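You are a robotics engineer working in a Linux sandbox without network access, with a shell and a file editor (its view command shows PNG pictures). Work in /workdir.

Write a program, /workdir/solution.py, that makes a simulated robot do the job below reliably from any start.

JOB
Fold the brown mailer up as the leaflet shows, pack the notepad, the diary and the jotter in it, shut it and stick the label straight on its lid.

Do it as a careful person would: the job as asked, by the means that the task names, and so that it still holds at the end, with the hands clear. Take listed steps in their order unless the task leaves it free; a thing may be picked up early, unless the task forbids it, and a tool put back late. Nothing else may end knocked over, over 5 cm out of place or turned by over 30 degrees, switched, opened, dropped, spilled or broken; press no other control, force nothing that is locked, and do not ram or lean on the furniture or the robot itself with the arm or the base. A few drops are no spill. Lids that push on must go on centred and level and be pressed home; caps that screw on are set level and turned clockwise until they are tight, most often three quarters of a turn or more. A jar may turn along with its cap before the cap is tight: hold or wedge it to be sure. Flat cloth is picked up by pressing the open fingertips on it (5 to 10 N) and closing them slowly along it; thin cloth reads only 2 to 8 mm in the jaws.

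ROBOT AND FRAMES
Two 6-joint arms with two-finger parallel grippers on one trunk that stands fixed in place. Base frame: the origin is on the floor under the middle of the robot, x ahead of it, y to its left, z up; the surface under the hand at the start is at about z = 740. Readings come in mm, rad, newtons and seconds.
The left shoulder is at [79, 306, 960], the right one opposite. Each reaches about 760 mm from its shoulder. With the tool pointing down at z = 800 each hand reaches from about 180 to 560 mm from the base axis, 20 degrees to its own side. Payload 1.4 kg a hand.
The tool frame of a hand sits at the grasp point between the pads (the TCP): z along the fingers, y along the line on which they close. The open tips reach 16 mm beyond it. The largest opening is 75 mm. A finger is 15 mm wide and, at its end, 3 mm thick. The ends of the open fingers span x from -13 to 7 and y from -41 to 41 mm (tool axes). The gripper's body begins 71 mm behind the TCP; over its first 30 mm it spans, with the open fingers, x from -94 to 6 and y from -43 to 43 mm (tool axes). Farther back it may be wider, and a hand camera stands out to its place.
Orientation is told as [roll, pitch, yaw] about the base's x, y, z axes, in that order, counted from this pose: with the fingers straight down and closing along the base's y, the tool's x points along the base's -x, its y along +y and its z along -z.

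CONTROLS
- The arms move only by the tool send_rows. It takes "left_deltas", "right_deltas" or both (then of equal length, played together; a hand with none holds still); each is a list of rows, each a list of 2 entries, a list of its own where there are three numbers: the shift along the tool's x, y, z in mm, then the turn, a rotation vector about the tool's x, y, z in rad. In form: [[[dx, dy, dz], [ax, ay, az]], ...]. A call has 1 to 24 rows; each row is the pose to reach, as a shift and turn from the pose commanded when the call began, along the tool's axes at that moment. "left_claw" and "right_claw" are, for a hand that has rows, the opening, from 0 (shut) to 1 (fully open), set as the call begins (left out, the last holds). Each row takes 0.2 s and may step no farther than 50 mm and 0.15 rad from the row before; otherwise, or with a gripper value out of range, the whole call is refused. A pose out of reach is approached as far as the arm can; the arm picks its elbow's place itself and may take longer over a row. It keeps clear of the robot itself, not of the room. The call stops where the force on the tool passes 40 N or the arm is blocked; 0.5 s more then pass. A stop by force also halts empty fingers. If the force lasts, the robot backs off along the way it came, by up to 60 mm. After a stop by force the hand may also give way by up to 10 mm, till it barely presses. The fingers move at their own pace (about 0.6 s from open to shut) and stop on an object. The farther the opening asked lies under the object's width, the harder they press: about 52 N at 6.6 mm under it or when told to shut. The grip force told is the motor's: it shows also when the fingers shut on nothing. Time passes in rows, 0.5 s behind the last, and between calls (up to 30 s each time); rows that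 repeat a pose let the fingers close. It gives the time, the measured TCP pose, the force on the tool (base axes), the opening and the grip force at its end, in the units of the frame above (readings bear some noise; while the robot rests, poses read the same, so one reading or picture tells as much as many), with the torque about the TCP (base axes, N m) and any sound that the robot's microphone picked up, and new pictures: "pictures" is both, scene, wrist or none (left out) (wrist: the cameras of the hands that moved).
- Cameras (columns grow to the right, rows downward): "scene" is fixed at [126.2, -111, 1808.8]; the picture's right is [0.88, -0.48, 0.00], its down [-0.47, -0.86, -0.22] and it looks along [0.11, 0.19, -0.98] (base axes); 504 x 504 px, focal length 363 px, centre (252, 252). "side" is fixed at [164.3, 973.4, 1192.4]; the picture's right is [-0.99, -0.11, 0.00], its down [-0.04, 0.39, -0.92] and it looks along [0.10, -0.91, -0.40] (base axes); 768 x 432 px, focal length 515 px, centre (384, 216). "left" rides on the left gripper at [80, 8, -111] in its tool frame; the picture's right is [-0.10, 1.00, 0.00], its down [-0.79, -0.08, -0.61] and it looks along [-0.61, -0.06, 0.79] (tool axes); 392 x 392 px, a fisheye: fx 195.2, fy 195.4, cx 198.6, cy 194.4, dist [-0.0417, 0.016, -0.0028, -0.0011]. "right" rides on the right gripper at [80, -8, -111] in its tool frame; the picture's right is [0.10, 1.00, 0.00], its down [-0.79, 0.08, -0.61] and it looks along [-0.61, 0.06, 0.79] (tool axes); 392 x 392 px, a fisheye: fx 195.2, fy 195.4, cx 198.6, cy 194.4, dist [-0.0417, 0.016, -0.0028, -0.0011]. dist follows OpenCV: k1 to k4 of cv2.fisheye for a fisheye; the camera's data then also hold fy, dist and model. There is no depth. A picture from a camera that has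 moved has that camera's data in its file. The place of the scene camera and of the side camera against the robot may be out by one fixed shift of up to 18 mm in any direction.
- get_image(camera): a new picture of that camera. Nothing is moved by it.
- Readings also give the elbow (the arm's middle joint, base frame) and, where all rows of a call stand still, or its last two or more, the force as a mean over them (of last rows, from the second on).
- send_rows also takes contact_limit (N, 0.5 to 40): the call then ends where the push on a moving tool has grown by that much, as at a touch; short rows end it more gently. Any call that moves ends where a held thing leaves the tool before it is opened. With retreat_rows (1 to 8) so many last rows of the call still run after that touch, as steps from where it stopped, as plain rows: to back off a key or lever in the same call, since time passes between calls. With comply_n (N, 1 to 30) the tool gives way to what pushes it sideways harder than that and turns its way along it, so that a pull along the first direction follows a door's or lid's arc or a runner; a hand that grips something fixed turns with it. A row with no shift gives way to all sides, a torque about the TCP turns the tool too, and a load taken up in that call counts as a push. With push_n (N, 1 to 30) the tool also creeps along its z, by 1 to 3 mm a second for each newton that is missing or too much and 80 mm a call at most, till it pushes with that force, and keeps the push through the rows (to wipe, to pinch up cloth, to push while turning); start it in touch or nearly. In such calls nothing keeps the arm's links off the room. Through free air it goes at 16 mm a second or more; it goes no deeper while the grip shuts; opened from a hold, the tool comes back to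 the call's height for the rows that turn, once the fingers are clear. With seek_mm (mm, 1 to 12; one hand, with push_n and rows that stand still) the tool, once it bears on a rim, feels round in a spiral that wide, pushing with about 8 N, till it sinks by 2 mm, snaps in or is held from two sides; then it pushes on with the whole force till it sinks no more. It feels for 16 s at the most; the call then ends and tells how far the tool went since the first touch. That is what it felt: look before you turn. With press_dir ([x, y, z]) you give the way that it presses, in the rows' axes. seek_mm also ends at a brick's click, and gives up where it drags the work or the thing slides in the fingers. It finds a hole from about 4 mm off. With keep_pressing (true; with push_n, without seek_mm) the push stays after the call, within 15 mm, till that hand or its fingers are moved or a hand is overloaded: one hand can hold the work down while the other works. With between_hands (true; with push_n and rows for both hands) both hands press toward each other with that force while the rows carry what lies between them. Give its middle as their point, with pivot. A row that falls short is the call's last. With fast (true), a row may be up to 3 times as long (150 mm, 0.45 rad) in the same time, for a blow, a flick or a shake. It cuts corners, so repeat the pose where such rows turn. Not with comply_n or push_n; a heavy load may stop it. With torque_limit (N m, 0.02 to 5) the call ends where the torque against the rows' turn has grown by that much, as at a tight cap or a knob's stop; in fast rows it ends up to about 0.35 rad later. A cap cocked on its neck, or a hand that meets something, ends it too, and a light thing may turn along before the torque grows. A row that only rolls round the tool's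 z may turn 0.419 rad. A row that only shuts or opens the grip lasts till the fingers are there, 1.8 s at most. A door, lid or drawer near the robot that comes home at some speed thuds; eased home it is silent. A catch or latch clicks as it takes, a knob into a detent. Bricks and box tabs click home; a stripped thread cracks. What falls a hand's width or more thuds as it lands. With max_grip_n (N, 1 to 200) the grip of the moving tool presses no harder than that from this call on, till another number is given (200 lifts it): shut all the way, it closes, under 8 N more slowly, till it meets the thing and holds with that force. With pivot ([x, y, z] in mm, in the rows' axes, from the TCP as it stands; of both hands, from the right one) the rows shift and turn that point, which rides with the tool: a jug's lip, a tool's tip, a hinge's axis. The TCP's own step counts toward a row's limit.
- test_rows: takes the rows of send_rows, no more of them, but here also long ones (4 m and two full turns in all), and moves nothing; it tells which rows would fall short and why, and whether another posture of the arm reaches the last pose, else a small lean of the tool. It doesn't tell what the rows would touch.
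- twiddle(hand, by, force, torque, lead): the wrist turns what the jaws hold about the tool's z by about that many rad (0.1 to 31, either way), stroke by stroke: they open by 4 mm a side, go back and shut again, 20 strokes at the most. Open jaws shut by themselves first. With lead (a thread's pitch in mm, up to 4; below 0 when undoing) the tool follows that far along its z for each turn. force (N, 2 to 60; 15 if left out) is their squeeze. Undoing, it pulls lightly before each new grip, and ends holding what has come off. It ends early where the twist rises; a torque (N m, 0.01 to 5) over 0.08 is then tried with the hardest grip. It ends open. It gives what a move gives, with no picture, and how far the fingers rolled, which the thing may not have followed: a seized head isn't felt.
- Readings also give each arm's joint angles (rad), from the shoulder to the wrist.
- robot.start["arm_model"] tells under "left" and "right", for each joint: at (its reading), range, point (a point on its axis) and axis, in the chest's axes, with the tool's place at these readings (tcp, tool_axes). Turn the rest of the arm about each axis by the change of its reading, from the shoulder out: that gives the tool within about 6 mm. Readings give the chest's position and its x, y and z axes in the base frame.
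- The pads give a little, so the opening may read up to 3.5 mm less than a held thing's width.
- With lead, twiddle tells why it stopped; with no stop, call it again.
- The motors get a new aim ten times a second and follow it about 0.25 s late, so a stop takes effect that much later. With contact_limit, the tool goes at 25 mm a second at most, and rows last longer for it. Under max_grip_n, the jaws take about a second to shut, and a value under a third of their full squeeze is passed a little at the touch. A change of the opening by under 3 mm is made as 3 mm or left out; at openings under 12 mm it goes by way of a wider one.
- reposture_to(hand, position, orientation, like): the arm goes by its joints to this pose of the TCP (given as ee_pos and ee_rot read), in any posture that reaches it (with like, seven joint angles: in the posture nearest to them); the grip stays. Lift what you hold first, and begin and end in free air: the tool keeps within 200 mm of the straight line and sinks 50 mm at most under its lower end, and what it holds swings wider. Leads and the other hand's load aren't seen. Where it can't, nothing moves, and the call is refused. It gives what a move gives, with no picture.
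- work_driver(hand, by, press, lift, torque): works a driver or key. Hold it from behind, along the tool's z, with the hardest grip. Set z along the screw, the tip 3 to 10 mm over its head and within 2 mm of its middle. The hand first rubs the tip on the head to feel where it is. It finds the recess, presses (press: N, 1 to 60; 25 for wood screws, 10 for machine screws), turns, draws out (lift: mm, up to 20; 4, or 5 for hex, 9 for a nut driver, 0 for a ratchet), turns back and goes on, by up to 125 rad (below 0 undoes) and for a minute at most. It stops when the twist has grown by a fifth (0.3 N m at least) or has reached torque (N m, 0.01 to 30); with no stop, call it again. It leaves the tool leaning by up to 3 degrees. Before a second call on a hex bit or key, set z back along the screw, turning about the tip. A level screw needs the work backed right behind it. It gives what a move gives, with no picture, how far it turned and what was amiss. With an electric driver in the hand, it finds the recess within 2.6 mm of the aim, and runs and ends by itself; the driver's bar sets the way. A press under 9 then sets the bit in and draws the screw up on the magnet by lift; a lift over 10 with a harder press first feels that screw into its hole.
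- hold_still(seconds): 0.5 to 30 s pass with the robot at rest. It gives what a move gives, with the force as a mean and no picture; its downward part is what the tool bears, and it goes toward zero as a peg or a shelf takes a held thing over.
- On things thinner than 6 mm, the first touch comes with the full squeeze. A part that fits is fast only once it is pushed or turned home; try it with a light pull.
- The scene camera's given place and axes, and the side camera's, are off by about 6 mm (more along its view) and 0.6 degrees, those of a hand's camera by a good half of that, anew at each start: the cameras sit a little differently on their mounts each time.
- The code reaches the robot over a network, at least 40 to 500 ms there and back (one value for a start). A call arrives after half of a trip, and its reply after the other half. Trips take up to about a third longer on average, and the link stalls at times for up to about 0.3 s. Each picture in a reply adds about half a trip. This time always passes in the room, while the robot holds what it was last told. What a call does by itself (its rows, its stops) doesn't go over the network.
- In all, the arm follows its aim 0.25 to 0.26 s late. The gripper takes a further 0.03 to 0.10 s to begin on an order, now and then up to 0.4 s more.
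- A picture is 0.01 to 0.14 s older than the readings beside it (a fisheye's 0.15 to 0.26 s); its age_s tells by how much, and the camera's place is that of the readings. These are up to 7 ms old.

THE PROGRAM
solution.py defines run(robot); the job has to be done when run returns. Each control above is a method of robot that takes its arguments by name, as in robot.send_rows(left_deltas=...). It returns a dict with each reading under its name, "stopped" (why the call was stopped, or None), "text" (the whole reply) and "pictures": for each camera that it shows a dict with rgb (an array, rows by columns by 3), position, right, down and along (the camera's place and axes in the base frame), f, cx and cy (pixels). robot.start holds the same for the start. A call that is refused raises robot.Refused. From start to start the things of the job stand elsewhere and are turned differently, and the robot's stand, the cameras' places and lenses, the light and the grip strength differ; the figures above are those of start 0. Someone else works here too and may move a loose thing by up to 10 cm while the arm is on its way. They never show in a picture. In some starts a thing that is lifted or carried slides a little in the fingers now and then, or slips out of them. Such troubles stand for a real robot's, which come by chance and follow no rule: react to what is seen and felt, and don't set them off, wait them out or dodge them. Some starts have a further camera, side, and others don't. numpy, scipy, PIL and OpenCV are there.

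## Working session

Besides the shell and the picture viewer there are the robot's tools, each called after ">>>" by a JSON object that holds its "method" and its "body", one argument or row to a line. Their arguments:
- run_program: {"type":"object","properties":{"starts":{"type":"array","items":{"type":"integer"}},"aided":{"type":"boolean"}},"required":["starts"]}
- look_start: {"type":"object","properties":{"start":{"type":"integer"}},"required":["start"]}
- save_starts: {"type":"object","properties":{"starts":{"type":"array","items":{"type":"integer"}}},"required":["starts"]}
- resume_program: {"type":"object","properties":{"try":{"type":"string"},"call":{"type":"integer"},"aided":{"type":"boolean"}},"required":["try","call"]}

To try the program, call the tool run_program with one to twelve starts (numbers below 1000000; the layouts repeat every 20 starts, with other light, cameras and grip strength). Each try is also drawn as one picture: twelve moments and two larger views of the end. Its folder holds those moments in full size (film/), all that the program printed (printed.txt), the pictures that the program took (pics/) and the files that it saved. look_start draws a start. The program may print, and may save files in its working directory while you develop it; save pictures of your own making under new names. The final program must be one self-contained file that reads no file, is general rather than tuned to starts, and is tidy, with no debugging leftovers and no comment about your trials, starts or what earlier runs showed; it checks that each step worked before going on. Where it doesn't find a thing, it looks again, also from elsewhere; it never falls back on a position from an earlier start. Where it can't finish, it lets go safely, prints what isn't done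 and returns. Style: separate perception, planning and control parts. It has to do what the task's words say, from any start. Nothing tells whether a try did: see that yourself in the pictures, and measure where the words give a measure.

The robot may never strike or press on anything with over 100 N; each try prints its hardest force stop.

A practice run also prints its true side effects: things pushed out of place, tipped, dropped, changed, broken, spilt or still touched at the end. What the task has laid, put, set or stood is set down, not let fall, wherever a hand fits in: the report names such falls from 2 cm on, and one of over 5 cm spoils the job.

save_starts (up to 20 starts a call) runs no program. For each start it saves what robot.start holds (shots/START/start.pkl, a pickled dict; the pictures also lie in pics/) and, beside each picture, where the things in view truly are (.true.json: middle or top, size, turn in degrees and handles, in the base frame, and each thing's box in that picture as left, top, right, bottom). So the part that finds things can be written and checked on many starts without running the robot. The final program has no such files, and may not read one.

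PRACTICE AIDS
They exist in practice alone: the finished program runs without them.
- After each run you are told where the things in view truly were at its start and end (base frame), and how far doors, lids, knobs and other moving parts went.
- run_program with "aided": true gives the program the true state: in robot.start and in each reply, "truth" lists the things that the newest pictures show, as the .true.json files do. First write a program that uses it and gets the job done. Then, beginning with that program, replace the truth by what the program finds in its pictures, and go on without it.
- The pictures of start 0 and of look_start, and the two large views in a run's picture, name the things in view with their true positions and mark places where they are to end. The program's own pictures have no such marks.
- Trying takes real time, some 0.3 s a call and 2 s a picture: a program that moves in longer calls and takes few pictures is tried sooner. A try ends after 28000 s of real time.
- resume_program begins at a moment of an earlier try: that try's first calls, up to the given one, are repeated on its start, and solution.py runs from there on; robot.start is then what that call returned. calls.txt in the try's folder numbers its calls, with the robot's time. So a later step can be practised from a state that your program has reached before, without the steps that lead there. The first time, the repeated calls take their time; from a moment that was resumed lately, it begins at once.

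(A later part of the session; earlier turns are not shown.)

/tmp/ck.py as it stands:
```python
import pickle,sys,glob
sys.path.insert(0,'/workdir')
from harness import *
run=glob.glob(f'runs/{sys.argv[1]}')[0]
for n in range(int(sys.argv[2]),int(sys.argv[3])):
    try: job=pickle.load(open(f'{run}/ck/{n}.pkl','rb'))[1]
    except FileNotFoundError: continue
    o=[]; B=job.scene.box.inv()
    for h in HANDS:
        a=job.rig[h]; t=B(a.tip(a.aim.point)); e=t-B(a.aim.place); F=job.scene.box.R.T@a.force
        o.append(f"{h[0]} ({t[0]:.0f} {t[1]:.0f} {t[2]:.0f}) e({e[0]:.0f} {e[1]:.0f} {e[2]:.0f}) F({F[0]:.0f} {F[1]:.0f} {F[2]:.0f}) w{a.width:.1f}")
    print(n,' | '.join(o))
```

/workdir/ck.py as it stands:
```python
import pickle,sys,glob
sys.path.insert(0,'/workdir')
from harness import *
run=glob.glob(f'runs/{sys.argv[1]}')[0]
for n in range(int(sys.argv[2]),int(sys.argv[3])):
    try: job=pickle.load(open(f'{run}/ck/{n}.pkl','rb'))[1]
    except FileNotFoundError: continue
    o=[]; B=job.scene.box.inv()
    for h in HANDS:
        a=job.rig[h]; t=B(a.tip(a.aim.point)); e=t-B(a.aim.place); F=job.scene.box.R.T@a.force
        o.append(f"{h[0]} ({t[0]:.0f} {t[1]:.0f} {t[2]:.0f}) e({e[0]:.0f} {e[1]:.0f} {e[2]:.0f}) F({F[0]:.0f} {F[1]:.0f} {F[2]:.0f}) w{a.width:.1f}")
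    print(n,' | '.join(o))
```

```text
start 69: the program ran to its end; ended at 833 s after 572 calls; force stops 1, the hardest at 40 N; side effects: none; picture: runs/148_start69/film.png
truly, at the start (base frame, mm): brown mailer middle [421.0, -20.0, 741.0], turned -69.0 degrees; notepad middle [482.0, 272.0, 748.0], turned -30.0 degrees; brown mailer inside top [425.0, -19.0, 743.0], turned -69.0 degrees; diary middle [471.0, 402.0, 748.0], turned 72.0 degrees; jotter middle [633.0, 285.0, 748.0], turned 145.0 degrees; label middle [440.0, -356.0, 815.0], turned -63.0 degrees; brown mailer front wall middle [339.0, -52.0, 741.0], turned to 0.0 degrees (shut 90.0, open 0.0); brown mailer left inner wall middle [347.0, 167.0, 741.0], turned to 0.0 degrees (shut 90.0, open 0.0); brown mailer left wall top middle [359.0, 138.0, 741.0], turned to 0.0 degrees (shut 90.0, open 0.0); brown mailer left front ear middle [292.0, 70.0, 741.0], turned to -0.0 degrees (shut 90.0, open 0.0); brown mailer right front ear middle [388.0, -174.0, 741.0], turned to -0.0 degrees (shut 90.0, open 0.0); brown mailer left outer wall middle [371.0, 108.0, 741.0], turned to -0.0 degrees (shut 90.0, open 0.0); brown mailer left back ear middle [454.0, 133.0, 741.0], turned to 0.0 degrees (shut 90.0, open 0.0); brown mailer right outer wall middle [471.0, -148.0, 741.0], turned to -0.0 degrees (shut 90.0, open 0.0); brown mailer right wall top middle [483.0, -178.0, 741.0], turned to 0.0 degrees (shut 90.0, open 0.0); brown mailer back wall middle [503.0, 12.0, 741.0], turned to -0.0 degrees (shut 90.0, open 0.0)
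truly, at the end (base frame, mm): brown mailer inside top [373.0, -5.0, 743.0], turned -75.0 degrees; label middle [375.0, -26.0, 799.0], turned -74.0 degrees; brown mailer lid middle [369.0, -6.0, 797.0], turned to 91.2 degrees (shut 90.0, open 0.0); brown mailer right wall top middle [396.0, -108.0, 800.0], turned to 83.1 degrees (shut 90.0, open 0.0); brown mailer back wall middle [425.0, 9.0, 771.0], turned to 91.1 degrees (shut 90.0, open 0.0); brown mailer left wall top middle [341.0, 95.0, 800.0], turned to 81.1 degrees (shut 90.0, open 0.0); brown mailer tuck flap middle [315.0, -21.0, 769.0], turned to 88.4 degrees (shut 90.0, open 0.0); brown mailer front wall middle [312.0, -22.0, 770.0], turned to 89.3 degrees (shut 90.0, open 0.0); brown mailer left lid wing middle [345.0, 83.0, 776.0], turned to 102.2 degrees (shut 90.0, open 0.0); brown mailer right inner wall middle [395.0, -104.0, 772.0], turned to 96.2 degrees (shut 90.0, open 0.0); brown mailer right outer wall middle [397.0, -111.0, 771.0], turned to 89.6 degrees (shut 90.0, open 0.0); brown mailer left inner wall middle [342.0, 92.0, 772.0], turned to 98.1 degrees (shut 90.0, open 0.0); brown mailer left outer wall middle [340.0, 98.0, 771.0], turned to 89.6 degrees (shut 90.0, open 0.0); label feeder middle [474.0, -339.0, 777.0], turned -63.0 degrees
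truly, parts that move: brown mailer front wall turns from 90 (shut) to 0 (open) degrees: 0 at the start, 0 to 161.9 on the way, 89.3 at the end; brown mailer left inner wall turns from 90 (shut) to 0 (open) degrees: 0 at the start, 0 to 111 on the way, 98.1 at the end; brown mailer left wall top turns from 90 (shut) to 0 (open) degrees: 0 at the start, 0 to 98.1 on the way, 81.1 at the end; brown mailer left front ear turns from 90 (shut) to 0 (open) degrees: -0 at the start, -78.8 to 162.2 on the way, 89.5 at the end; brown mailer right front ear turns from 90 (shut) to 0 (open) degrees: -0 at the start, -78.8 to 172 on the way, 89.5 at the end; brown mailer left outer wall turns from 90 (shut) to 0 (open) degrees: -0 at the start, -0 to 90.3 on the way, 89.6 at the end; brown mailer left back ear turns from 90 (shut) to 0 (open) degrees: 0 at the start, 0 to 172 on the way, 89.5 at the end; brown mailer right outer wall turns from 90 (shut) to 0 (open) degrees: -0 at the start, -0 to 90.4 on the way, 89.6 at the end

start 74: the program ran to its end; ended at 908 s after 517 calls; force stops 0; side effects: none; picture: runs/148_start74/film.png
truly, at the start (base frame, mm): brown mailer middle [360.0, 73.0, 741.0], turned -90.0 degrees; notepad middle [290.0, 380.0, 748.0], turned -83.0 degrees; brown mailer inside top [364.0, 72.0, 743.0], turned -90.0 degrees; diary middle [402.0, 365.0, 748.0], turned 111.0 degrees; jotter middle [539.0, 346.0, 748.0], turned -61.0 degrees; label middle [404.0, -226.0, 815.0], turned -97.0 degrees; brown mailer right front ear middle [273.0, -58.0, 741.0], turned to -0.0 degrees (shut 90.0, open 0.0); brown mailer front wall middle [272.0, 73.0, 741.0], turned to 0.0 degrees (shut 90.0, open 0.0); brown mailer left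 inner wall middle [361.0, 274.0, 741.0], turned to 0.0 degrees (shut 90.0, open 0.0); brown mailer right outer wall middle [360.0, -65.0, 741.0], turned to -0.0 degrees (shut 90.0, open 0.0); brown mailer left wall top middle [361.0, 242.0, 741.0], turned to 0.0 degrees (shut 90.0, open 0.0); brown mailer right wall top middle [360.0, -97.0, 741.0], turned to 0.0 degrees (shut 90.0, open 0.0); brown mailer left front ear middle [274.0, 204.0, 741.0], turned to -0.0 degrees (shut 90.0, open 0.0); brown mailer right inner wall middle [359.0, -129.0, 741.0], turned to 0.0 degrees (shut 90.0, open 0.0); brown mailer left outer wall middle [361.0, 210.0, 741.0], turned to -0.0 degrees (shut 90.0, open 0.0); brown mailer right back ear middle [446.0, -59.0, 741.0], turned to 0.0 degrees (shut 90.0, open 0.0)
truly, at the end (base frame, mm): brown mailer inside top [360.0, 4.0, 743.0], turned -89.0 degrees; label middle [357.0, -16.0, 799.0], turned -88.0 degrees; brown mailer lid middle [356.0, 4.0, 797.0], turned to 91.1 degrees (shut 90.0, open 0.0); brown mailer right wall top middle [359.0, -101.0, 800.0], turned to 81.4 degrees (shut 90.0, open 0.0); brown mailer back wall middle [414.0, 6.0, 771.0], turned to 91.2 degrees (shut 90.0, open 0.0); brown mailer left wall top middle [354.0, 110.0, 800.0], turned to 80.5 degrees (shut 90.0, open 0.0); brown mailer tuck flap middle [300.0, 3.0, 769.0], turned to 88.5 degrees (shut 90.0, open 0.0); brown mailer right inner wall middle [358.0, -97.0, 772.0], turned to 97.8 degrees (shut 90.0, open 0.0); brown mailer front wall middle [297.0, 3.0, 770.0], turned to 89.2 degrees (shut 90.0, open 0.0); brown mailer right outer wall middle [359.0, -104.0, 771.0], turned to 89.6 degrees (shut 90.0, open 0.0); brown mailer left inner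 wall middle [354.0, 106.0, 772.0], turned to 98.7 degrees (shut 90.0, open 0.0); brown mailer left outer wall middle [354.0, 113.0, 771.0], turned to 89.6 degrees (shut 90.0, open 0.0); label feeder middle [442.0, -230.0, 777.0], turned -97.0 degrees; leaflet middle [792.0, 124.0, 873.0], turned -94.0 degrees
truly, parts that move: brown mailer right front ear turns from 90 (shut) to 0 (open) degrees: -0 at the start, -78.9 to 172 on the way, 89.5 at the end; brown mailer front wall turns from 90 (shut) to 0 (open) degrees: 0 at the start, 0 to 162.1 on the way, 89.2 at the end; brown mailer left inner wall turns from 90 (shut) to 0 (open) degrees: 0 at the start, 0 to 111.7 on the way, 98.7 at the end; brown mailer right outer wall turns from 90 (shut) to 0 (open) degrees: -0 at the start, -0 to 90.4 on the way, 89.6 at the end; brown mailer left wall top turns from 90 (shut) to 0 (open) degrees: 0 at the start, 0 to 98.4 on the way, 80.5 at the end; brown mailer right wall top turns from 90 (shut) to 0 (open) degrees: 0 at the start, 0 to 98 on the way, 81.4 at the end; brown mailer left front ear turns from 90 (shut) to 0 (open) degrees: -0 at the start, -78.9 to 172 on the way, 89.5 at the end; brown mailer right inner wall turns from 90 (shut) to 0 (open) degrees: 0 at the start, 0 to 105.3 on the way, 97.8 at the end

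start 77: the program ran to its end; ended at 691 s after 449 calls; force stops 0; side effects: order box front is still touched; picture: runs/148_start77/film.png
truly, at the start (base frame, mm): brown mailer middle [413.0, 83.0, 741.0], turned -108.0 degrees; notepad middle [314.0, 399.0, 748.0], turned 102.0 degrees; brown mailer inside top [416.0, 82.0, 743.0], turned -108.0 degrees; diary middle [488.0, 427.0, 748.0], turned 89.0 degrees; jotter middle [627.0, 350.0, 748.0], turned -63.0 degrees; label middle [421.0, -219.0, 815.0], turned -97.0 degrees; brown mailer left front ear middle [370.0, 235.0, 741.0], turned to -0.0 degrees (shut 90.0, open 0.0); brown mailer right front ear middle [290.0, -15.0, 741.0], turned to -0.0 degrees (shut 90.0, open 0.0); brown mailer front wall middle [329.0, 110.0, 741.0], turned to 0.0 degrees (shut 90.0, open 0.0); brown mailer right wall top middle [361.0, -78.0, 741.0], turned to 0.0 degrees (shut 90.0, open 0.0); brown mailer right outer wall middle [370.0, -47.0, 741.0], turned to 0.0 degrees (shut 90.0, open 0.0); brown mailer right inner wall middle [351.0, -108.0, 741.0], turned to 0.0 degrees (shut 90.0, open 0.0); brown mailer left outer wall middle [455.0, 214.0, 741.0], turned to 0.0 degrees (shut 90.0, open 0.0); brown mailer left wall top middle [465.0, 245.0, 741.0], turned to 0.0 degrees (shut 90.0, open 0.0); brown mailer left inner wall middle [474.0, 275.0, 741.0], turned to 0.0 degrees (shut 90.0, open 0.0); brown mailer right back ear middle [455.0, -68.0, 741.0], turned to 0.0 degrees (shut 90.0, open 0.0)
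truly, at the end (base frame, mm): brown mailer middle [378.0, 140.0, 742.0], turned -86.0 degrees; notepad middle [313.0, 433.0, 748.0], turned 101.0 degrees; brown mailer inside top [382.0, 141.0, 743.0], turned -86.0 degrees; diary middle [488.0, 427.0, 748.0], turned 89.0 degrees; jotter middle [470.0, 564.0, 748.0], turned -70.0 degrees; label middle [421.0, -219.0, 815.0], turned -97.0 degrees; brown mailer front wall middle [319.0, 136.0, 770.0], turned to 89.7 degrees (shut 90.0, open 0.0); brown mailer left front ear middle [338.0, 244.0, 769.0], turned to 88.3 degrees (shut 90.0, open 0.0); brown mailer left outer wall middle [369.0, 278.0, 742.0], turned to 0.3 degrees (shut 90.0, open 0.0); brown mailer left back ear middle [437.0, 250.0, 779.0], turned to 89.0 degrees (shut 90.0, open 0.0); brown mailer back wall middle [461.0, 146.0, 759.0], turned to 36.0 degrees (shut 90.0, open 0.0); brown mailer right front ear middle [352.0, 33.0, 769.0], turned to 88.8 degrees (shut 90.0, open 0.0); brown mailer right inner wall middle [390.0, -25.0, 787.0], turned to 55.1 degrees (shut 90.0, open 0.0); brown mailer left inner wall middle [365.0, 342.0, 742.0], turned to -0.1 degrees (shut 90.0, open 0.0); brown mailer right wall top middle [390.0, -27.0, 756.0], turned to 30.9 degrees (shut 90.0, open 0.0); brown mailer right outer wall middle [388.0, 4.0, 748.0], turned to 12.4 degrees (shut 90.0, open 0.0)
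truly, parts that move: brown mailer left front ear turns from 90 (shut) to 0 (open) degrees: -0 at the start, -78.9 to 172 on the way, 88.3 at the end; brown mailer right front ear turns from 90 (shut) to 0 (open) degrees: -0 at the start, -78.9 to 172 on the way, 88.8 at the end; brown mailer front wall turns from 90 (shut) to 0 (open) degrees: 0 at the start, 0 to 162.1 on the way, 89.7 at the end; brown mailer right wall top turns from 90 (shut) to 0 (open) degrees: 0 at the start, 0 to 76.1 on the way, 30.9 at the end; brown mailer right outer wall turns from 90 (shut) to 0 (open) degrees: 0 at the start, -3.2 to 90.2 on the way, 12.4 at the end; brown mailer right inner wall turns from 90 (shut) to 0 (open) degrees: 0 at the start, 0 to 112.6 on the way, 55.1 at the end; brown mailer left outer wall turns from 90 (shut) to 0 (open) degrees: 0 at the start, 0 to 1.7 on the way, 0.3 at the end; brown mailer left wall top turns from 90 (shut) to 0 (open) degrees: 0 at the start, 0 to 0.2 on the way, 0.1 at the end

start 61: the program ran to its end; ended at 921 s after 596 calls; force stops 0; side effects: none; picture: runs/148_start61/film.png
truly, at the start (base frame, mm): brown mailer middle [372.0, -110.0, 741.0], turned -75.0 degrees; notepad middle [590.0, 138.0, 748.0], turned 18.0 degrees; brown mailer inside top [376.0, -109.0, 743.0], turned -75.0 degrees; diary middle [588.0, 274.0, 748.0], turned 36.0 degrees; jotter middle [435.0, 228.0, 748.0], turned 89.0 degrees; label middle [449.0, -439.0, 815.0], turned -111.0 degrees; brown mailer front wall middle [287.0, -132.0, 741.0], turned to 0.0 degrees (shut 90.0, open 0.0); brown mailer left front ear middle [255.0, -5.0, 741.0], turned to -0.0 degrees (shut 90.0, open 0.0); brown mailer right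 front ear middle [321.0, -259.0, 741.0], turned to -0.0 degrees (shut 90.0, open 0.0); brown mailer left outer wall middle [338.0, 23.0, 741.0], turned to 0.0 degrees (shut 90.0, open 0.0); brown mailer back wall middle [458.0, -88.0, 741.0], turned to -0.0 degrees (shut 90.0, open 0.0); brown mailer right outer wall middle [407.0, -243.0, 741.0], turned to 0.0 degrees (shut 90.0, open 0.0); brown mailer left wall top middle [329.0, 54.0, 741.0], turned to 0.0 degrees (shut 90.0, open 0.0); brown mailer right wall top middle [415.0, -275.0, 741.0], turned to 0.0 degrees (shut 90.0, open 0.0); brown mailer left back ear middle [423.0, 38.0, 741.0], turned to 0.0 degrees (shut 90.0, open 0.0); brown mailer right back ear middle [489.0, -215.0, 741.0], turned to 0.0 degrees (shut 90.0, open 0.0)
truly, at the end (base frame, mm): brown mailer inside top [368.0, -10.0, 743.0], turned -92.0 degrees; label middle [365.0, -33.0, 799.0], turned -92.0 degrees; brown mailer lid middle [364.0, -10.0, 797.0], turned to 91.1 degrees (shut 90.0, open 0.0); brown mailer right wall top middle [361.0, -115.0, 800.0], turned to 80.5 degrees (shut 90.0, open 0.0); brown mailer back wall middle [422.0, -12.0, 771.0], turned to 91.2 degrees (shut 90.0, open 0.0); brown mailer left wall top middle [367.0, 95.0, 799.0], turned to 93.7 degrees (shut 90.0, open 0.0); brown mailer right inner wall middle [361.0, -111.0, 772.0], turned to 98.7 degrees (shut 90.0, open 0.0); brown mailer tuck flap middle [307.0, -8.0, 769.0], turned to 88.5 degrees (shut 90.0, open 0.0); brown mailer front wall middle [304.0, -8.0, 770.0], turned to 89.2 degrees (shut 90.0, open 0.0); brown mailer right outer wall middle [361.0, -118.0, 771.0], turned to 89.6 degrees (shut 90.0, open 0.0); brown mailer left inner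 wall middle [367.0, 91.0, 771.0], turned to 85.6 degrees (shut 90.0, open 0.0); brown mailer left outer wall middle [367.0, 99.0, 771.0], turned to 89.5 degrees (shut 90.0, open 0.0); label feeder middle [485.0, -452.0, 777.0], turned -111.0 degrees; leaflet middle [822.0, -90.0, 873.0], turned -100.0 degrees
truly, parts that move: brown mailer front wall turns from 90 (shut) to 0 (open) degrees: 0 at the start, 0 to 161.8 on the way, 89.2 at the end; brown mailer left front ear turns from 90 (shut) to 0 (open) degrees: -0 at the start, -78.8 to 164.1 on the way, 89.5 at the end; brown mailer right front ear turns from 90 (shut) to 0 (open) degrees: -0 at the start, -78.8 to 172 on the way, 89.5 at the end; brown mailer left outer wall turns from 90 (shut) to 0 (open) degrees: 0 at the start, 0 to 90.4 on the way, 89.5 at the end; brown mailer back wall turns from 90 (shut) to 0 (open) degrees: -0 at the start, -0 to 92.3 on the way, 91.2 at the end; brown mailer right outer wall turns from 90 (shut) to 0 (open) degrees: 0 at the start, 0 to 90.4 on the way, 89.6 at the end; brown mailer left wall top turns from 90 (shut) to 0 (open) degrees: 0 at the start, 0 to 98.1 on the way, 93.7 at the end; brown mailer right wall top turns from 90 (shut) to 0 (open) degrees: 0 at the start, 0 to 98.1 on the way, 80.5 at the end

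start 64: the program ran to its end; ended at 703 s after 525 calls; force stops 0; side effects: none; picture: runs/148_start64/film.png
truly, at the start (base frame, mm): brown mailer middle [401.0, 107.0, 741.0], turned -95.0 degrees; notepad middle [380.0, 444.0, 748.0], turned 79.0 degrees; brown mailer inside top [405.0, 107.0, 743.0], turned -95.0 degrees; diary middle [557.0, 352.0, 748.0], turned 38.0 degrees; jotter middle [635.0, 451.0, 748.0], turned 5.0 degrees; label middle [559.0, -234.0, 815.0], turned -109.0 degrees; brown mailer right front ear middle [304.0, -16.0, 741.0], turned to -0.0 degrees (shut 90.0, open 0.0); brown mailer front wall middle [314.0, 115.0, 741.0], turned to 0.0 degrees (shut 90.0, open 0.0); brown mailer right outer wall middle [390.0, -30.0, 741.0], turned to 0.0 degrees (shut 90.0, open 0.0); brown mailer right wall top middle [387.0, -62.0, 741.0], turned to 0.0 degrees (shut 90.0, open 0.0); brown mailer right inner wall middle [384.0, -94.0, 741.0], turned to 0.0 degrees (shut 90.0, open 0.0); brown mailer right back ear middle [477.0, -31.0, 741.0], turned to 0.0 degrees (shut 90.0, open 0.0); brown mailer back wall middle [489.0, 100.0, 741.0], turned to -0.0 degrees (shut 90.0, open 0.0); brown mailer left front ear middle [326.0, 245.0, 741.0], turned to -0.0 degrees (shut 90.0, open 0.0); brown mailer left outer wall middle [413.0, 244.0, 741.0], turned to 0.0 degrees (shut 90.0, open 0.0); brown mailer right lid wing middle [566.0, -26.0, 741.0], turned to 0.0 degrees (shut 90.0, open 0.0)
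truly, at the end (base frame, mm): brown mailer inside top [359.0, 0.0, 743.0], turned -89.0 degrees; label middle [356.0, -23.0, 799.0], turned -89.0 degrees; brown mailer lid middle [355.0, 0.0, 797.0], turned to 91.0 degrees (shut 90.0, open 0.0); brown mailer right wall top middle [357.0, -106.0, 800.0], turned to 80.2 degrees (shut 90.0, open 0.0); brown mailer back wall middle [413.0, 1.0, 771.0], turned to 91.3 degrees (shut 90.0, open 0.0); brown mailer left wall top middle [353.0, 105.0, 800.0], turned to 86.5 degrees (shut 90.0, open 0.0); brown mailer right inner wall middle [357.0, -102.0, 772.0], turned to 99.0 degrees (shut 90.0, open 0.0); brown mailer tuck flap middle [298.0, -1.0, 769.0], turned to 88.5 degrees (shut 90.0, open 0.0); brown mailer front wall middle [295.0, -1.0, 770.0], turned to 89.2 degrees (shut 90.0, open 0.0); brown mailer right outer wall middle [357.0, -109.0, 771.0], turned to 89.6 degrees (shut 90.0, open 0.0); brown mailer left inner wall middle [353.0, 101.0, 771.0], turned to 92.8 degrees (shut 90.0, open 0.0); brown mailer left outer wall middle [353.0, 108.0, 771.0], turned to 89.5 degrees (shut 90.0, open 0.0); label feeder middle [595.0, -247.0, 777.0], turned -109.0 degrees
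truly, parts that move: brown mailer right front ear turns from 90 (shut) to 0 (open) degrees: -0 at the start, -78.8 to 172 on the way, 89.5 at the end; brown mailer front wall turns from 90 (shut) to 0 (open) degrees: 0 at the start, 0 to 161.8 on the way, 89.2 at the end; brown mailer right outer wall turns from 90 (shut) to 0 (open) degrees: 0 at the start, 0 to 90.4 on the way, 89.6 at the end; brown mailer right wall top turns from 90 (shut) to 0 (open) degrees: 0 at the start, 0 to 98.1 on the way, 80.2 at the end; brown mailer right inner wall turns from 90 (shut) to 0 (open) degrees: 0 at the start, 0 to 111.9 on the way, 99 at the end; brown mailer right back ear turns from 90 (shut) to 0 (open) degrees: 0 at the start, 0 to 171.9 on the way, 89.5 at the end; brown mailer back wall turns from 90 (shut) to 0 (open) degrees: -0 at the start, -0 to 92.3 on the way, 91.3 at the end; brown mailer left front ear turns from 90 (shut) to 0 (open) degrees: -0 at the start, -78.8 to 170.3 on the way, 89.5 at the end

start 65: the program ran to its end; ended at 809 s after 468 calls; force stops 0; side effects: none; picture: runs/148_start65/film.png
truly, at the start (base frame, mm): brown mailer middle [333.0, 7.0, 741.0], turned -97.0 degrees; notepad middle [252.0, 469.0, 748.0], turned 24.0 degrees; brown mailer inside top [337.0, 6.0, 743.0], turned -97.0 degrees; diary middle [395.0, 364.0, 748.0], turned 93.0 degrees; jotter middle [486.0, 336.0, 748.0], turned -78.0 degrees; label middle [294.0, -288.0, 815.0], turned -113.0 degrees; brown mailer front wall middle [245.0, 17.0, 741.0], turned to 0.0 degrees (shut 90.0, open 0.0); brown mailer right front ear middle [231.0, -113.0, 741.0], turned to -0.0 degrees (shut 90.0, open 0.0); brown mailer right outer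 wall middle [317.0, -130.0, 741.0], turned to -0.0 degrees (shut 90.0, open 0.0); brown mailer right wall top middle [313.0, -162.0, 741.0], turned to -0.0 degrees (shut 90.0, open 0.0); brown mailer left inner wall middle [356.0, 207.0, 741.0], turned to -0.0 degrees (shut 90.0, open 0.0); brown mailer back wall middle [420.0, -4.0, 742.0], turned to 0.0 degrees (shut 90.0, open 0.0); brown mailer right back ear middle [403.0, -134.0, 742.0], turned to -0.0 degrees (shut 90.0, open 0.0); brown mailer left front ear middle [262.0, 147.0, 741.0], turned to -0.0 degrees (shut 90.0, open 0.0); brown mailer right inner wall middle [309.0, -194.0, 741.0], turned to -0.0 degrees (shut 90.0, open 0.0); brown mailer left wall top middle [353.0, 175.0, 741.0], turned to -0.0 degrees (shut 90.0, open 0.0)
truly, at the end (base frame, mm): brown mailer middle [348.0, -2.0, 741.0], turned -95.0 degrees; brown mailer inside top [352.0, -2.0, 743.0], turned -95.0 degrees; label middle [347.0, -23.0, 800.0], turned -95.0 degrees; brown mailer lid middle [348.0, -2.0, 797.0], turned to 91.2 degrees (shut 90.0, open 0.0); brown mailer back wall middle [406.0, -7.0, 771.0], turned to 91.1 degrees (shut 90.0, open 0.0); brown mailer right wall top middle [339.0, -107.0, 800.0], turned to 80.8 degrees (shut 90.0, open 0.0); brown mailer left wall top middle [357.0, 103.0, 800.0], turned to 85.0 degrees (shut 90.0, open 0.0); brown mailer tuck flap middle [292.0, 3.0, 769.0], turned to 88.4 degrees (shut 90.0, open 0.0); brown mailer front wall middle [289.0, 3.0, 770.0], turned to 89.3 degrees (shut 90.0, open 0.0); brown mailer right inner wall middle [339.0, -103.0, 772.0], turned to 98.4 degrees (shut 90.0, open 0.0); brown mailer right outer wall middle [339.0, -110.0, 771.0], turned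 to 89.6 degrees (shut 90.0, open 0.0); brown mailer left inner wall middle [356.0, 99.0, 772.0], turned to 94.3 degrees (shut 90.0, open 0.0); brown mailer left outer wall middle [357.0, 106.0, 771.0], turned to 89.5 degrees (shut 90.0, open 0.0); label feeder middle [329.0, -303.0, 777.0], turned -113.0 degrees; leaflet middle [707.0, 111.0, 873.0], turned -76.0 degrees
truly, parts that move: brown mailer front wall turns from 90 (shut) to 0 (open) degrees: 0 at the start, 0 to 161.8 on the way, 89.3 at the end; brown mailer right front ear turns from 90 (shut) to 0 (open) degrees: -0 at the start, -78.9 to 169.4 on the way, 89.5 at the end; brown mailer right outer wall turns from 90 (shut) to 0 (open) degrees: -0 at the start, -0 to 90.4 on the way, 89.6 at the end; brown mailer right wall top turns from 90 (shut) to 0 (open) degrees: -0 at the start, -0 to 98 on the way, 80.8 at the end; brown mailer left inner wall turns from 90 (shut) to 0 (open) degrees: -0 at the start, -0 to 111.2 on the way, 94.3 at the end; brown mailer back wall turns from 90 (shut) to 0 (open) degrees: 0 at the start, 0 to 92.3 on the way, 91.1 at the end; brown mailer right back ear turns from 90 (shut) to 0 (open) degrees: -0 at the start, -0 to 172 on the way, 89.5 at the end; brown mailer left front ear turns from 90 (shut) to 0 (open) degrees: -0 at the start, -78.9 to 166 on the way, 89.5 at the end

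start 67: the program ran to its end; ended at 522 s after 369 calls; force stops 1, the hardest at 40 N; side effects: order box is still touched; order box right inner is still touched; picture: runs/148_start67/film.png
truly, at the start (base frame, mm): brown mailer middle [265.0, 85.0, 741.0], turned -102.0 degrees; notepad middle [542.0, 285.0, 748.0], turned 98.0 degrees; brown mailer inside top [269.0, 84.0, 743.0], turned -102.0 degrees; diary middle [421.0, 236.0, 748.0], turned -64.0 degrees; jotter middle [385.0, 360.0, 748.0], turned -20.0 degrees; label middle [347.0, -341.0, 815.0], turned -57.0 degrees; brown mailer left wall top middle [300.0, 252.0, 741.0], turned to 0.0 degrees (shut 90.0, open 0.0); brown mailer left outer wall middle [293.0, 220.0, 741.0], turned to 0.0 degrees (shut 90.0, open 0.0); brown mailer left inner wall middle [306.0, 283.0, 741.0], turned to 0.0 degrees (shut 90.0, open 0.0); brown mailer left back ear middle [377.0, 196.0, 741.0], turned to 0.0 degrees (shut 90.0, open 0.0); brown mailer left front ear middle [207.0, 231.0, 741.0], turned to -0.0 degrees (shut 90.0, open 0.0); brown mailer right outer wall middle [238.0, -50.0, 741.0], turned to 0.0 degrees (shut 90.0, open 0.0); brown mailer right wall top middle [231.0, -81.0, 741.0], turned to 0.0 degrees (shut 90.0, open 0.0); brown mailer right back ear middle [324.0, -61.0, 741.0], turned to 0.0 degrees (shut 90.0, open 0.0); brown mailer right inner wall middle [225.0, -112.0, 741.0], turned to 0.0 degrees (shut 90.0, open 0.0); brown mailer right front ear middle [154.0, -26.0, 741.0], turned to -0.0 degrees (shut 90.0, open 0.0)
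truly, at the end (base frame, mm): brown mailer middle [332.0, 30.0, 741.0], turned -62.0 degrees; notepad middle [344.0, 485.0, 748.0], turned 99.0 degrees; brown mailer inside top [336.0, 31.0, 743.0], turned -62.0 degrees; diary middle [509.0, 366.0, 748.0], turned -64.0 degrees; jotter middle [385.0, 360.0, 748.0], turned -20.0 degrees; label middle [347.0, -341.0, 815.0], turned -57.0 degrees; brown mailer right back ear middle [449.0, -38.0, 776.0], turned to 70.1 degrees (shut 90.0, open 0.0); brown mailer right outer wall middle [395.0, -91.0, 751.0], turned to 18.0 degrees (shut 90.0, open 0.0); brown mailer right inner wall middle [399.0, -98.0, 785.0], turned to 68.2 degrees (shut 90.0, open 0.0); brown mailer back wall middle [407.0, 69.0, 755.0], turned to 27.9 degrees (shut 90.0, open 0.0); brown mailer right front ear middle [343.0, -84.0, 776.0], turned to 88.6 degrees (shut 90.0, open 0.0); brown mailer right wall top middle [409.0, -116.0, 763.0], turned to 52.5 degrees (shut 90.0, open 0.0); brown mailer front wall middle [272.0, -2.0, 769.0], turned to 71.2 degrees (shut 90.0, open 0.0); brown mailer right lid wing middle [512.0, -10.0, 819.0], turned to 0.7 degrees (shut 90.0, open 0.0); brown mailer lid middle [456.0, 95.0, 818.0], turned to 30.9 degrees (shut 90.0, open 0.0); brown mailer left front ear middle [243.0, 106.0, 776.0], turned to 81.3 degrees (shut 90.0, open 0.0)
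truly, parts that move: brown mailer left wall top turns from 90 (shut) to 0 (open) degrees: 0 at the start, 0 to 1 on the way, 0.6 at the end; brown mailer left outer wall turns from 90 (shut) to 0 (open) degrees: 0 at the start, 0 to 3.1 on the way, 0.1 at the end; brown mailer left inner wall turns from 90 (shut) to 0 (open) degrees: 0 at the start, 0 to 0.7 on the way, 0.7 at the end; brown mailer left back ear turns from 90 (shut) to 0 (open) degrees: 0 at the start, 0 to 167.3 on the way, 85.6 at the end; brown mailer left front ear turns from 90 (shut) to 0 (open) degrees: -0 at the start, -78.9 to 172.1 on the way, 81.3 at the end; brown mailer right outer wall turns from 90 (shut) to 0 (open) degrees: 0 at the start, 0 to 90.3 on the way, 18 at the end; brown mailer right wall top turns from 90 (shut) to 0 (open) degrees: 0 at the start, 0 to 98.9 on the way, 52.5 at the end; brown mailer right back ear turns from 90 (shut) to 0 (open) degrees: 0 at the start, 0 to 172 on the way, 70.1 at the end

start 68: the program ran to its end; ended at 249 s after 165 calls; force stops 0; side effects: none; picture: runs/148_start68/film.png
truly, at the start (base frame, mm): brown mailer middle [422.0, -48.0, 741.0], turned -117.0 degrees; notepad middle [329.0, 241.0, 748.0], turned -89.0 degrees; brown mailer inside top [426.0, -49.0, 743.0], turned -117.0 degrees; diary middle [505.0, 324.0, 748.0], turned 72.0 degrees; jotter middle [629.0, 169.0, 748.0], turned 8.0 degrees; label middle [554.0, -349.0, 815.0], turned -94.0 degrees; brown mailer right front ear middle [286.0, -125.0, 741.0], turned to -0.0 degrees (shut 90.0, open 0.0); brown mailer right outer wall middle [360.0, -170.0, 741.0], turned to -0.0 degrees (shut 90.0, open 0.0); brown mailer right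 wall top middle [345.0, -199.0, 741.0], turned to 0.0 degrees (shut 90.0, open 0.0); brown mailer front wall middle [344.0, -8.0, 741.0], turned to 0.0 degrees (shut 90.0, open 0.0); brown mailer right inner wall middle [331.0, -227.0, 741.0], turned to 0.0 degrees (shut 90.0, open 0.0); brown mailer left front ear middle [404.0, 108.0, 741.0], turned to -0.0 degrees (shut 90.0, open 0.0); brown mailer right back ear middle [440.0, -204.0, 741.0], turned to 0.0 degrees (shut 90.0, open 0.0); brown mailer back wall middle [501.0, -87.0, 741.0], turned to -0.0 degrees (shut 90.0, open 0.0); brown mailer left outer wall middle [484.0, 75.0, 741.0], turned to -0.0 degrees (shut 90.0, open 0.0); brown mailer left wall top middle [499.0, 104.0, 741.0], turned to 0.0 degrees (shut 90.0, open 0.0)
truly, at the end (base frame, mm): brown mailer middle [422.0, -48.0, 741.0], turned -117.0 degrees; notepad middle [329.0, 241.0, 748.0], turned -89.0 degrees; brown mailer inside top [426.0, -49.0, 743.0], turned -117.0 degrees; diary middle [505.0, 324.0, 748.0], turned 72.0 degrees; jotter middle [629.0, 169.0, 748.0], turned 8.0 degrees; label middle [554.0, -349.0, 815.0], turned -94.0 degrees; brown mailer right back ear middle [440.0, -204.0, 741.0], turned to 0.0 degrees (shut 90.0, open 0.0); brown mailer right outer wall middle [360.0, -170.0, 741.0], turned to -0.0 degrees (shut 90.0, open 0.0); brown mailer left front ear middle [404.0, 108.0, 741.0], turned to -0.0 degrees (shut 90.0, open 0.0); brown mailer right wall top middle [345.0, -199.0, 741.0], turned to 0.0 degrees (shut 90.0, open 0.0); brown mailer right inner wall middle [331.0, -227.0, 741.0], turned to 0.0 degrees (shut 90.0, open 0.0); brown mailer left inner wall middle [513.0, 132.0, 741.0], turned to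 0.0 degrees (shut 90.0, open 0.0); brown mailer left wall top middle [499.0, 104.0, 741.0], turned to 0.0 degrees (shut 90.0, open 0.0); brown mailer left outer wall middle [484.0, 75.0, 741.0], turned to -0.0 degrees (shut 90.0, open 0.0); brown mailer back wall middle [501.0, -87.0, 741.0], turned to -0.0 degrees (shut 90.0, open 0.0); brown mailer right lid wing middle [525.0, -233.0, 741.0], turned to 0.0 degrees (shut 90.0, open 0.0)
truly, parts that move: brown mailer right front ear turns from 90 (shut) to 0 (open) degrees: -0 at the start, -0 to -0 on the way, -0 at the end; brown mailer right outer wall turns from 90 (shut) to 0 (open) degrees: -0 at the start, -0 to -0 on the way, -0 at the end; brown mailer right wall top turns from 90 (shut) to 0 (open) degrees: 0 at the start, 0 to 0 on the way, 0 at the end; brown mailer front wall turns from 90 (shut) to 0 (open) degrees: 0 at the start, 0 to 0 on the way, 0 at the end; brown mailer right inner wall turns from 90 (shut) to 0 (open) degrees: 0 at the start, 0 to 0 on the way, 0 at the end; brown mailer left front ear turns from 90 (shut) to 0 (open) degrees: -0 at the start, -0 to -0 on the way, -0 at the end; brown mailer right back ear turns from 90 (shut) to 0 (open) degrees: 0 at the start, 0 to 0 on the way, 0 at the end; brown mailer back wall turns from 90 (shut) to 0 (open) degrees: -0 at the start, -0 to -0 on the way, -0 at the end

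start 76: the program ran to its end; ended at 758 s after 526 calls; force stops 0; side effects: none; picture: runs/148_start76/film.png
truly, at the start (base frame, mm): brown mailer middle [362.0, -131.0, 741.0], turned -80.0 degrees; notepad middle [423.0, 223.0, 748.0], turned 177.0 degrees; brown mailer inside top [366.0, -130.0, 743.0], turned -80.0 degrees; diary middle [475.0, 337.0, 748.0], turned 164.0 degrees; jotter middle [595.0, 145.0, 748.0], turned 168.0 degrees; label middle [398.0, -449.0, 815.0], turned -62.0 degrees; brown mailer right outer wall middle [387.0, -266.0, 741.0], turned to 0.0 degrees (shut 90.0, open 0.0); brown mailer front wall middle [276.0, -146.0, 741.0], turned to 0.0 degrees (shut 90.0, open 0.0); brown mailer right front ear middle [301.0, -275.0, 741.0], turned to -0.0 degrees (shut 90.0, open 0.0); brown mailer right wall top middle [393.0, -298.0, 741.0], turned to 0.0 degrees (shut 90.0, open 0.0); brown mailer back wall middle [449.0, -115.0, 741.0], turned to -0.0 degrees (shut 90.0, open 0.0); brown mailer right back ear middle [471.0, -244.0, 741.0], turned to 0.0 degrees (shut 90.0, open 0.0); brown mailer right inner wall middle [399.0, -329.0, 741.0], turned to 0.0 degrees (shut 90.0, open 0.0); brown mailer left outer wall middle [338.0, 5.0, 741.0], turned to 0.0 degrees (shut 90.0, open 0.0); brown mailer left front ear middle [254.0, -17.0, 741.0], turned to -0.0 degrees (shut 90.0, open 0.0); brown mailer lid middle [534.0, -99.0, 741.0], turned to -0.0 degrees (shut 90.0, open 0.0)
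truly, at the end (base frame, mm): brown mailer middle [439.0, 0.0, 741.0], turned -90.0 degrees; brown mailer inside top [443.0, 0.0, 743.0], turned -90.0 degrees; label middle [439.0, -22.0, 799.0], turned -91.0 degrees; brown mailer lid middle [439.0, 0.0, 797.0], turned to 91.2 degrees (shut 90.0, open 0.0); brown mailer right wall top middle [438.0, -106.0, 800.0], turned to 80.3 degrees (shut 90.0, open 0.0); brown mailer back wall middle [497.0, -1.0, 771.0], turned to 91.1 degrees (shut 90.0, open 0.0); brown mailer left wall top middle [439.0, 105.0, 800.0], turned to 89.5 degrees (shut 90.0, open 0.0); brown mailer tuck flap middle [382.0, 0.0, 769.0], turned to 88.4 degrees (shut 90.0, open 0.0); brown mailer front wall middle [379.0, 0.0, 770.0], turned to 89.3 degrees (shut 90.0, open 0.0); brown mailer right inner wall middle [438.0, -102.0, 772.0], turned to 98.9 degrees (shut 90.0, open 0.0); brown mailer right outer wall middle [438.0, -109.0, 771.0], turned to 89.6 degrees (shut 90.0, open 0.0); brown mailer left inner wall middle [439.0, 101.0, 771.0], turned to 89.8 degrees (shut 90.0, open 0.0); brown mailer left outer wall middle [439.0, 108.0, 771.0], turned to 89.5 degrees (shut 90.0, open 0.0); label feeder middle [432.0, -431.0, 777.0], turned -62.0 degrees; leaflet middle [834.0, -129.0, 873.0], turned -85.0 degrees
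truly, parts that move: brown mailer right outer wall turns from 90 (shut) to 0 (open) degrees: 0 at the start, 0 to 90.4 on the way, 89.6 at the end; brown mailer front wall turns from 90 (shut) to 0 (open) degrees: 0 at the start, 0 to 161.7 on the way, 89.3 at the end; brown mailer right front ear turns from 90 (shut) to 0 (open) degrees: -0 at the start, -78.8 to 163.9 on the way, 89.5 at the end; brown mailer right wall top turns from 90 (shut) to 0 (open) degrees: 0 at the start, 0 to 98.2 on the way, 80.3 at the end; brown mailer back wall turns from 90 (shut) to 0 (open) degrees: -0 at the start, -0 to 92.3 on the way, 91.1 at the end; brown mailer right back ear turns from 90 (shut) to 0 (open) degrees: 0 at the start, 0 to 171.9 on the way, 89.5 at the end; brown mailer right inner wall turns from 90 (shut) to 0 (open) degrees: 0 at the start, 0 to 113.4 on the way, 98.9 at the end; brown mailer left outer wall turns from 90 (shut) to 0 (open) degrees: 0 at the start, 0 to 90.4 on the way, 89.5 at the end
```

```bash
cd /workdir; ./ov 148 12 | grep -v rect | cut -c1-150; ./lg 148_start68 | cut -c1-200
```

```text
## 148_start61
 [478] swing_lid_down/shut: stopped in row 8 (right hand): the held thing left the tool; the commanded pose is now the measured one
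 hold 50 0 1 station [355. -6.] -1 label [ 437. -434.] -21
 left way 0
 left way 0
== done @588 cpu 84
 label (([ 2., -23., 59.]), (-0.5), 2)
## 148_start64
 [410] swing_lid_down/shut: stopped in row 9 (right hand): the held thing left the tool; the commanded pose is now the measured one
 hold 50 0 1 station [355. -2.] 1 label [ 554. -239.] -19
 left way 0
 left way 0
== done @517 cpu 70
 label (([ 1., -25., 59.]), (0.3), 2)
## 148_start65
 [384] swing_lid_down/shut: stopped in row 16 (right hand): the held thing left the tool; the commanded pose is now the measured one
 [385] swing_lid_down/shut: stopped in row 3 (right hand): the held thing left the tool; the commanded pose is now the measured one
 hold 42 -15 1 station [354. -4.] -5 label [ 293. -292.] -24
 left way 0
 left way 0
== done @460 cpu 68
 label (([ 0., -21., 60.]), (0.5), 2)
## 148_start67
 [252] pull_down/lock_side: stopped in row 4 (left hand): the force on the tool passed its limit at 40 N (the readings are from after the stop); the c
 BLOCKED stopped in row 4 (left hand): the force on the tool passed its limit a pull_down/lock_side
Trying again: stopped in row 4 (left hand): the force on the tool passed its limit at 40 N (the readings are from after the stop); the commanded pose 
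 [315] steady_lid/fold_right_wall: stopped in row 7 (left hand): the arm was blocked; the commanded pose is now the measured one
 BLOCKED stopped in row 7 (left hand): the arm was blocked; the commanded pose steady_lid/fold_right_wall
Trying again: stopped in row 7 (left hand): the arm was blocked; the commanded pose is now the measured one.
 BLOCKED the left hand falls short take_front_wall/hold_front_wall
 BLOCKED the left hand falls short back_off/hold_front_wall
 BLOCKED the left hand falls short take_front_wall/hold_front_wall
 BLOCKED the left hand falls short back_off/hold_front_wall
EXC Failed the front wall is not caught [('fold_right_wall', 1684), ('hold_front_wall', 1856)]
## 148_start68
Trying again: not found: jotter.
Trying again: not found: jotter.
EXC Failed not found: jotter [('survey', 1584)]
## 148_start69
 [329] travel/stow: stopped in row 7 (left hand): the held thing left the tool; the commanded pose is now the measured one
 BLOCKED stopped in row 7 (left hand): the held thing left the tool; the comman travel/stow
 [340] packed jotter False (([ 88., 264., 8.]), 25, 0)
 [343] fetch jotter [444. 261.] 116 moved 108 err 0,0,1
 [427] swing_lid_down/shut: stopped in row 2 (right hand): the force on the tool passed its limit at 40 N (the readings are from after the stop); the 
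 BLOCKED stopped in row 2 (right hand): the force on the tool passed its limit swing_lid_down/shut
 [447] swing_lid_down/shut: stopped in row 4 (right hand): the held thing left the tool; the commanded pose is now the measured one
 hold 50 0 -1 station [364. -2.] 16 label [ 433. -353.] 27
 left way 1
## 148_start74
 [69] slide_one diary [356. 479.] 119 moved 60 err -2,-2,-1
 hold 50 0 1 station [360. 4.] 1 label [ 404. -228.] -7
 left way 0
 left way 0
== done @509 cpu 73
 label (([ 2., -20., 59.]), (0.8), 2)
## 148_start76
 [404] swing_lid_down/shut: stopped in row 16 (right hand): the held thing left the tool; the commanded pose is now the measured one
 hold 50 30 -1 station [429. -3.] 0 label [ 383. -449.] 27
 left way 0
 left way 0
== done @518 cpu 72
 label (([ 1., -20., 59.]), (-0.5), 2)
## 148_start77
 [71] slide_one jotter [623. 252.] 110 moved 350 err 2,1,1
Trying again: the right wall does not click into the floor.
Trying again: the right outer crease does not stay folded.
EXC Failed the right outer crease does not stay folded [('fold_right_wall', 1687)]
## 148_start82
 hold 50 0 1 station [354. -5.] 0 label [ 422. -350.] -20
 left way 0
 left way 0
== done @530 cpu 72
 label (([ 1., -23., 59.]), (-0.7), 2)
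## 148_start83
 [392] swing_lid_down/shut: stopped in row 8 (right hand): the held thing left the tool; the commanded pose is now the measured one
 hold 50 52 -1 station [433. 45.] 4 label [ 240. -225.] 35
 left way 0
 left way 0
== done @492 cpu 66
 label (([ -7., -18., 59.]), (-0.3), 2)
## 148_start86
 hold 50 0 1 station [361. 29.] 1 label [ 422. -204.] -5
 left way 0
 left way 0
== done @496 cpu 74
 label (([ 3., -24., 59.]), (-0.6), 2)
#### 148_start68
== 0 survey @0
Trying again: not found: jotter.
 [56] loc start_over (422,-48,-27) ERR(6,5,1)
Trying again: not found: jotter.
 [112] loc start_over (422,-48,-27) ERR(5,5,1)
EXC Failed not found: jotter [('survey', 1584)]
 [161] at exc l [-104 189 200] e[-1 -1 -0] F[-7 -0 -3] w0 | r [45 -116 197] e[-3 -1 -3] F[-5 -4 -1] w0
 [165] exc (422,-48,-27) ERR(5,4,1)
END
```

```bash
cd /workdir && ./lg 148_start67 | sed -n '/== 4/,$p' | cut -c1-200 | head -30; python3 ck.py 148_start67 236 256; ./lg 148_start77 | sed -n '/== 4/,$p' | cut -c1-200 | head -32
```

```text
== 4 raise_front_wall @137
 [142] loc raise_front_wall (335,10,4) tilt43
 [150] loc bend_front_wall (337,8,6) front=98
 [154] loc bend_front_wall (395,65,6) front=89
 [161] loc raise_front_wall (394,65,6) front=50
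 [175] loc raise_front_wall (395,66,6) front=89 Lfe=-41 Rfe=-41
== 5 fold_ears @175
 [181] loc fold_ears (395,66,6) front=82 Lfe=86
 [187] loc fold_ears (395,66,6) back=31 Lbe=86
 [194] loc hold_front_wall (395,66,6) front=90 m0.28
 [199] loc hold_front_wall (395,66,6)
 [205] loc fold_ears (394,66,6) Rfe=89
 [211] loc fold_ears (394,66,6) Rbe=90 THINKS Rbe=96
== 6 fold_right_wall @211
 [221] loc fold_right_wall (390,72,7) back=38
 [232] loc fold_right_wall (390,72,7) Ro=38
 [240] loc fold_right_wall (385,74,10) back=86 Lw=2
 [246] loc beside_flap (383,74,8)
 [252] pull_down/lock_side: stopped in row 4 (left hand): the force on the tool passed its limit at 40 N (the readings are from after the stop); the commanded pose is now the measured one
 BLOCKED stopped in row 4 (left hand): the force on the tool passed its limit a pull_down/lock_side
Trying again: stopped in row 4 (left hand): the force on the tool passed its limit at 40 N (the readings are from after the stop); the commanded pose is now the measured one.
 [266] loc start_over (292,63,2) tilt57 front=85 Rbe=83 Ri=57 Ro=64 Rt=42 ERR(74,10,5) THINKS Rbe=90 Ri=90 Ro=77 Rt=82 tilt=0 m0.19
 [278] loc hold_front_wall (287,67,-3) tilt6 back=6 front=92 Lfe=172 Rbe=90 Ro=51 THINKS back=-1 Lfe=88 Ro=77 tilt=0
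 [285] loc hold_front_wall (290,71,-5) tilt13 back=13 front=75 Lfe=101 THINKS back=-2 front=89 Lfe=88 Ri=90 tilt=0
 [290] loc hold_front_wall (279,88,-3) tilt5 roll3 front=86 Rt=46 ERR(2,4,-1) THINKS Lfe=88 Ri=90 Ro=77 Rt=82 tilt=0
 [298] loc fold_right_wall (389,62,6) tilt6 ERR(4,-0,0) THINKS Lfe=88 Ri=90 Ro=76 Rt=82 tilt=0
 [306] loc fold_right_wall (395,61,8) back=22 Ri=65 Ro=41 Rt=53 THINKS Lfe=88 Ri=90 Ro=75 Rt=82
 [314] loc fold_right_wall (373,67,15) back=34 Lw=-2 lid=57 Ro=37 ERR(-1,-19,0) THINKS back=80 Lw=58 lid=1 Ri=90 Ro=74 Rt=82 m0.27
 [315] steady_lid/fold_right_wall: stopped in row 7 (left hand): the arm was blocked; the commanded pose is now the measured one
 BLOCKED stopped in row 7 (left hand): the arm was blocked; the commanded pose steady_lid/fold_right_wall
236 l (56 84 107) e(-4 4 -3) F(-3 -3 2) w2.4 | r (-13 -54 3) e(-1 -4 -2) F(-2 -2 15) w0.0
240 l (62 82 101) e(-7 7 -8) F(1 -1 22) w2.4 | r (-11 -55 3) e(-1 -4 -2) F(-1 -1 15) w0.0
241 l (58 82 101) e(-4 7 -8) F(6 -0 19) w2.4 | r (-11 -55 3) e(-1 -4 -2) F(-2 -1 17) w0.0
242 l (58 81 102) e(-5 7 -8) F(5 1 19) w2.0 | r (-10 -52 125) e(-0 -1 1) F(-2 -1 -2) w0.0
246 l (58 81 102) e(-5 7 -8) F(5 -0 19) w2.0 | r (-13 -230 93) e(-4 -1 -2) F(-5 3 1) w0.0
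247 l (58 81 102) e(-5 7 -8) F(4 -0 19) w2.0 | r (-14 -220 63) e(-2 -2 -1) F(2 -1 2) w0.0
248 l (57 81 102) e(-4 6 -8) F(4 0 19) w2.0 | r (-15 -220 62) e(-3 -2 -2) F(0 -1 2) w0.0
249 l (56 81 102) e(-5 6 -8) F(4 3 21) w2.0 | r (-12 -153 89) e(0 4 5) F(4 0 -2) w0.0
250 l (56 80 101) e(-5 6 -8) F(4 3 20) w2.0 | r (-15 -105 96) e(-3 8 8) F(3 -3 -1) w59.8
251 l (56 81 101) e(-5 6 -8) F(2 -1 19) w2.0 | r (-11 -80 21) e(-3 -4 -4) F(0 1 4) w59.8
252 l (61 78 107) e(0 0 0) F(2 -1 1) w2.0 | r (-12 -105 21) e(0 0 0) F(-0 -0 1) w8.5
253 l (61 79 107) e(0 0 0) F(3 -0 -0) w2.0 | r (-12 -105 21) e(0 0 0) F(-0 -0 1) w8.5
254 l (61 78 107) e(0 -1 0) F(0 -1 -0) w2.0 | r (-12 -105 21) e(-0 -0 -0) F(0 0 -0) w8.5
255 l (60 78 107) e(-0 -0 0) F(-2 -1 1) w27.2 | r (-12 -105 21) e(-0 -0 -0) F(0 0 0) w8.5
== 4 raise_front_wall @127
 [132] loc raise_front_wall (347,84,1) tilt41
 [140] loc bend_front_wall (349,82,3) front=98
 [144] loc bend_front_wall (396,140,5) front=89
 [151] loc raise_front_wall (396,141,5) front=50
 [165] loc overfold_front_wall (403,143,1) front=83 Lfe=-12 Rfe=-12 THINKS front=61 Lfe=-41 Rfe=-41 m0.30
 [173] loc raise_front_wall (402,143,1) Lfe=-40 Rfe=-41
== 5 fold_ears @173
 [179] loc fold_ears (402,142,1) Lfe=89
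 [185] loc fold_ears (402,142,1) back=30 Lbe=90
 [192] loc hold_front_wall (401,142,2) front=90 m0.32
 [197] loc hold_front_wall (401,142,2)
 [203] loc fold_ears (401,142,1) Rfe=89
 [209] loc fold_ears (401,142,1) Rbe=90
== 6 fold_right_wall @209
 [219] loc fold_right_wall (399,152,2) back=33
 [230] loc fold_right_wall (399,152,2) Ro=38
 [238] loc fold_right_wall (392,153,6) back=86 Lw=1 THINKS Lw=16
 [244] loc beside_flap (388,155,3) back=92 lid=-3 THINKS Lw=16
Trying again: the right wall does not click into the floor.
 [316] loc start_over (280,145,4) back=39 Lw=8 lid=25 Ri=55 Ro=12 ERR(3,-1,0) THINKS back=60 Lw=16 lid=-1 Ri=94 m0.18
 [328] loc hold_front_wall (280,145,4) back=35 Rbe=83 Rt=31 THINKS back=57 front=68 Ri=94 Rt=-4 m0.18
 [333] loc hold_front_wall (280,145,4) THINKS back=58 front=68 Ri=93 Rt=-5 m0.24
 [341] loc fold_right_wall (392,140,6) THINKS Lw=16 Ri=92 Rt=-6
 [353] loc hold_front_wall (392,141,6) front=90 THINKS back=57 Ri=92 Rt=-6 m0.32
 [358] loc hold_front_wall (392,141,6) THINKS back=56 Ri=92 Rt=-6
 [368] loc fold_right_wall (388,141,5) THINKS back=54 Ri=90 Rt=-7
 [378] loc fold_right_wall (384,141,5) THINKS back=47 Ri=89 Rt=-8
 [388] loc fold_right_wall (380,141,5) THINKS Ri=89 Rt=-7
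Trying again: the right outer crease does not stay folded.
 [398] loc start_over (379,141,4) THINKS Ri=89 Rt=-5
 [410] loc hold_front_wall (380,141,5) THINKS Ri=88 Rt=-6
```

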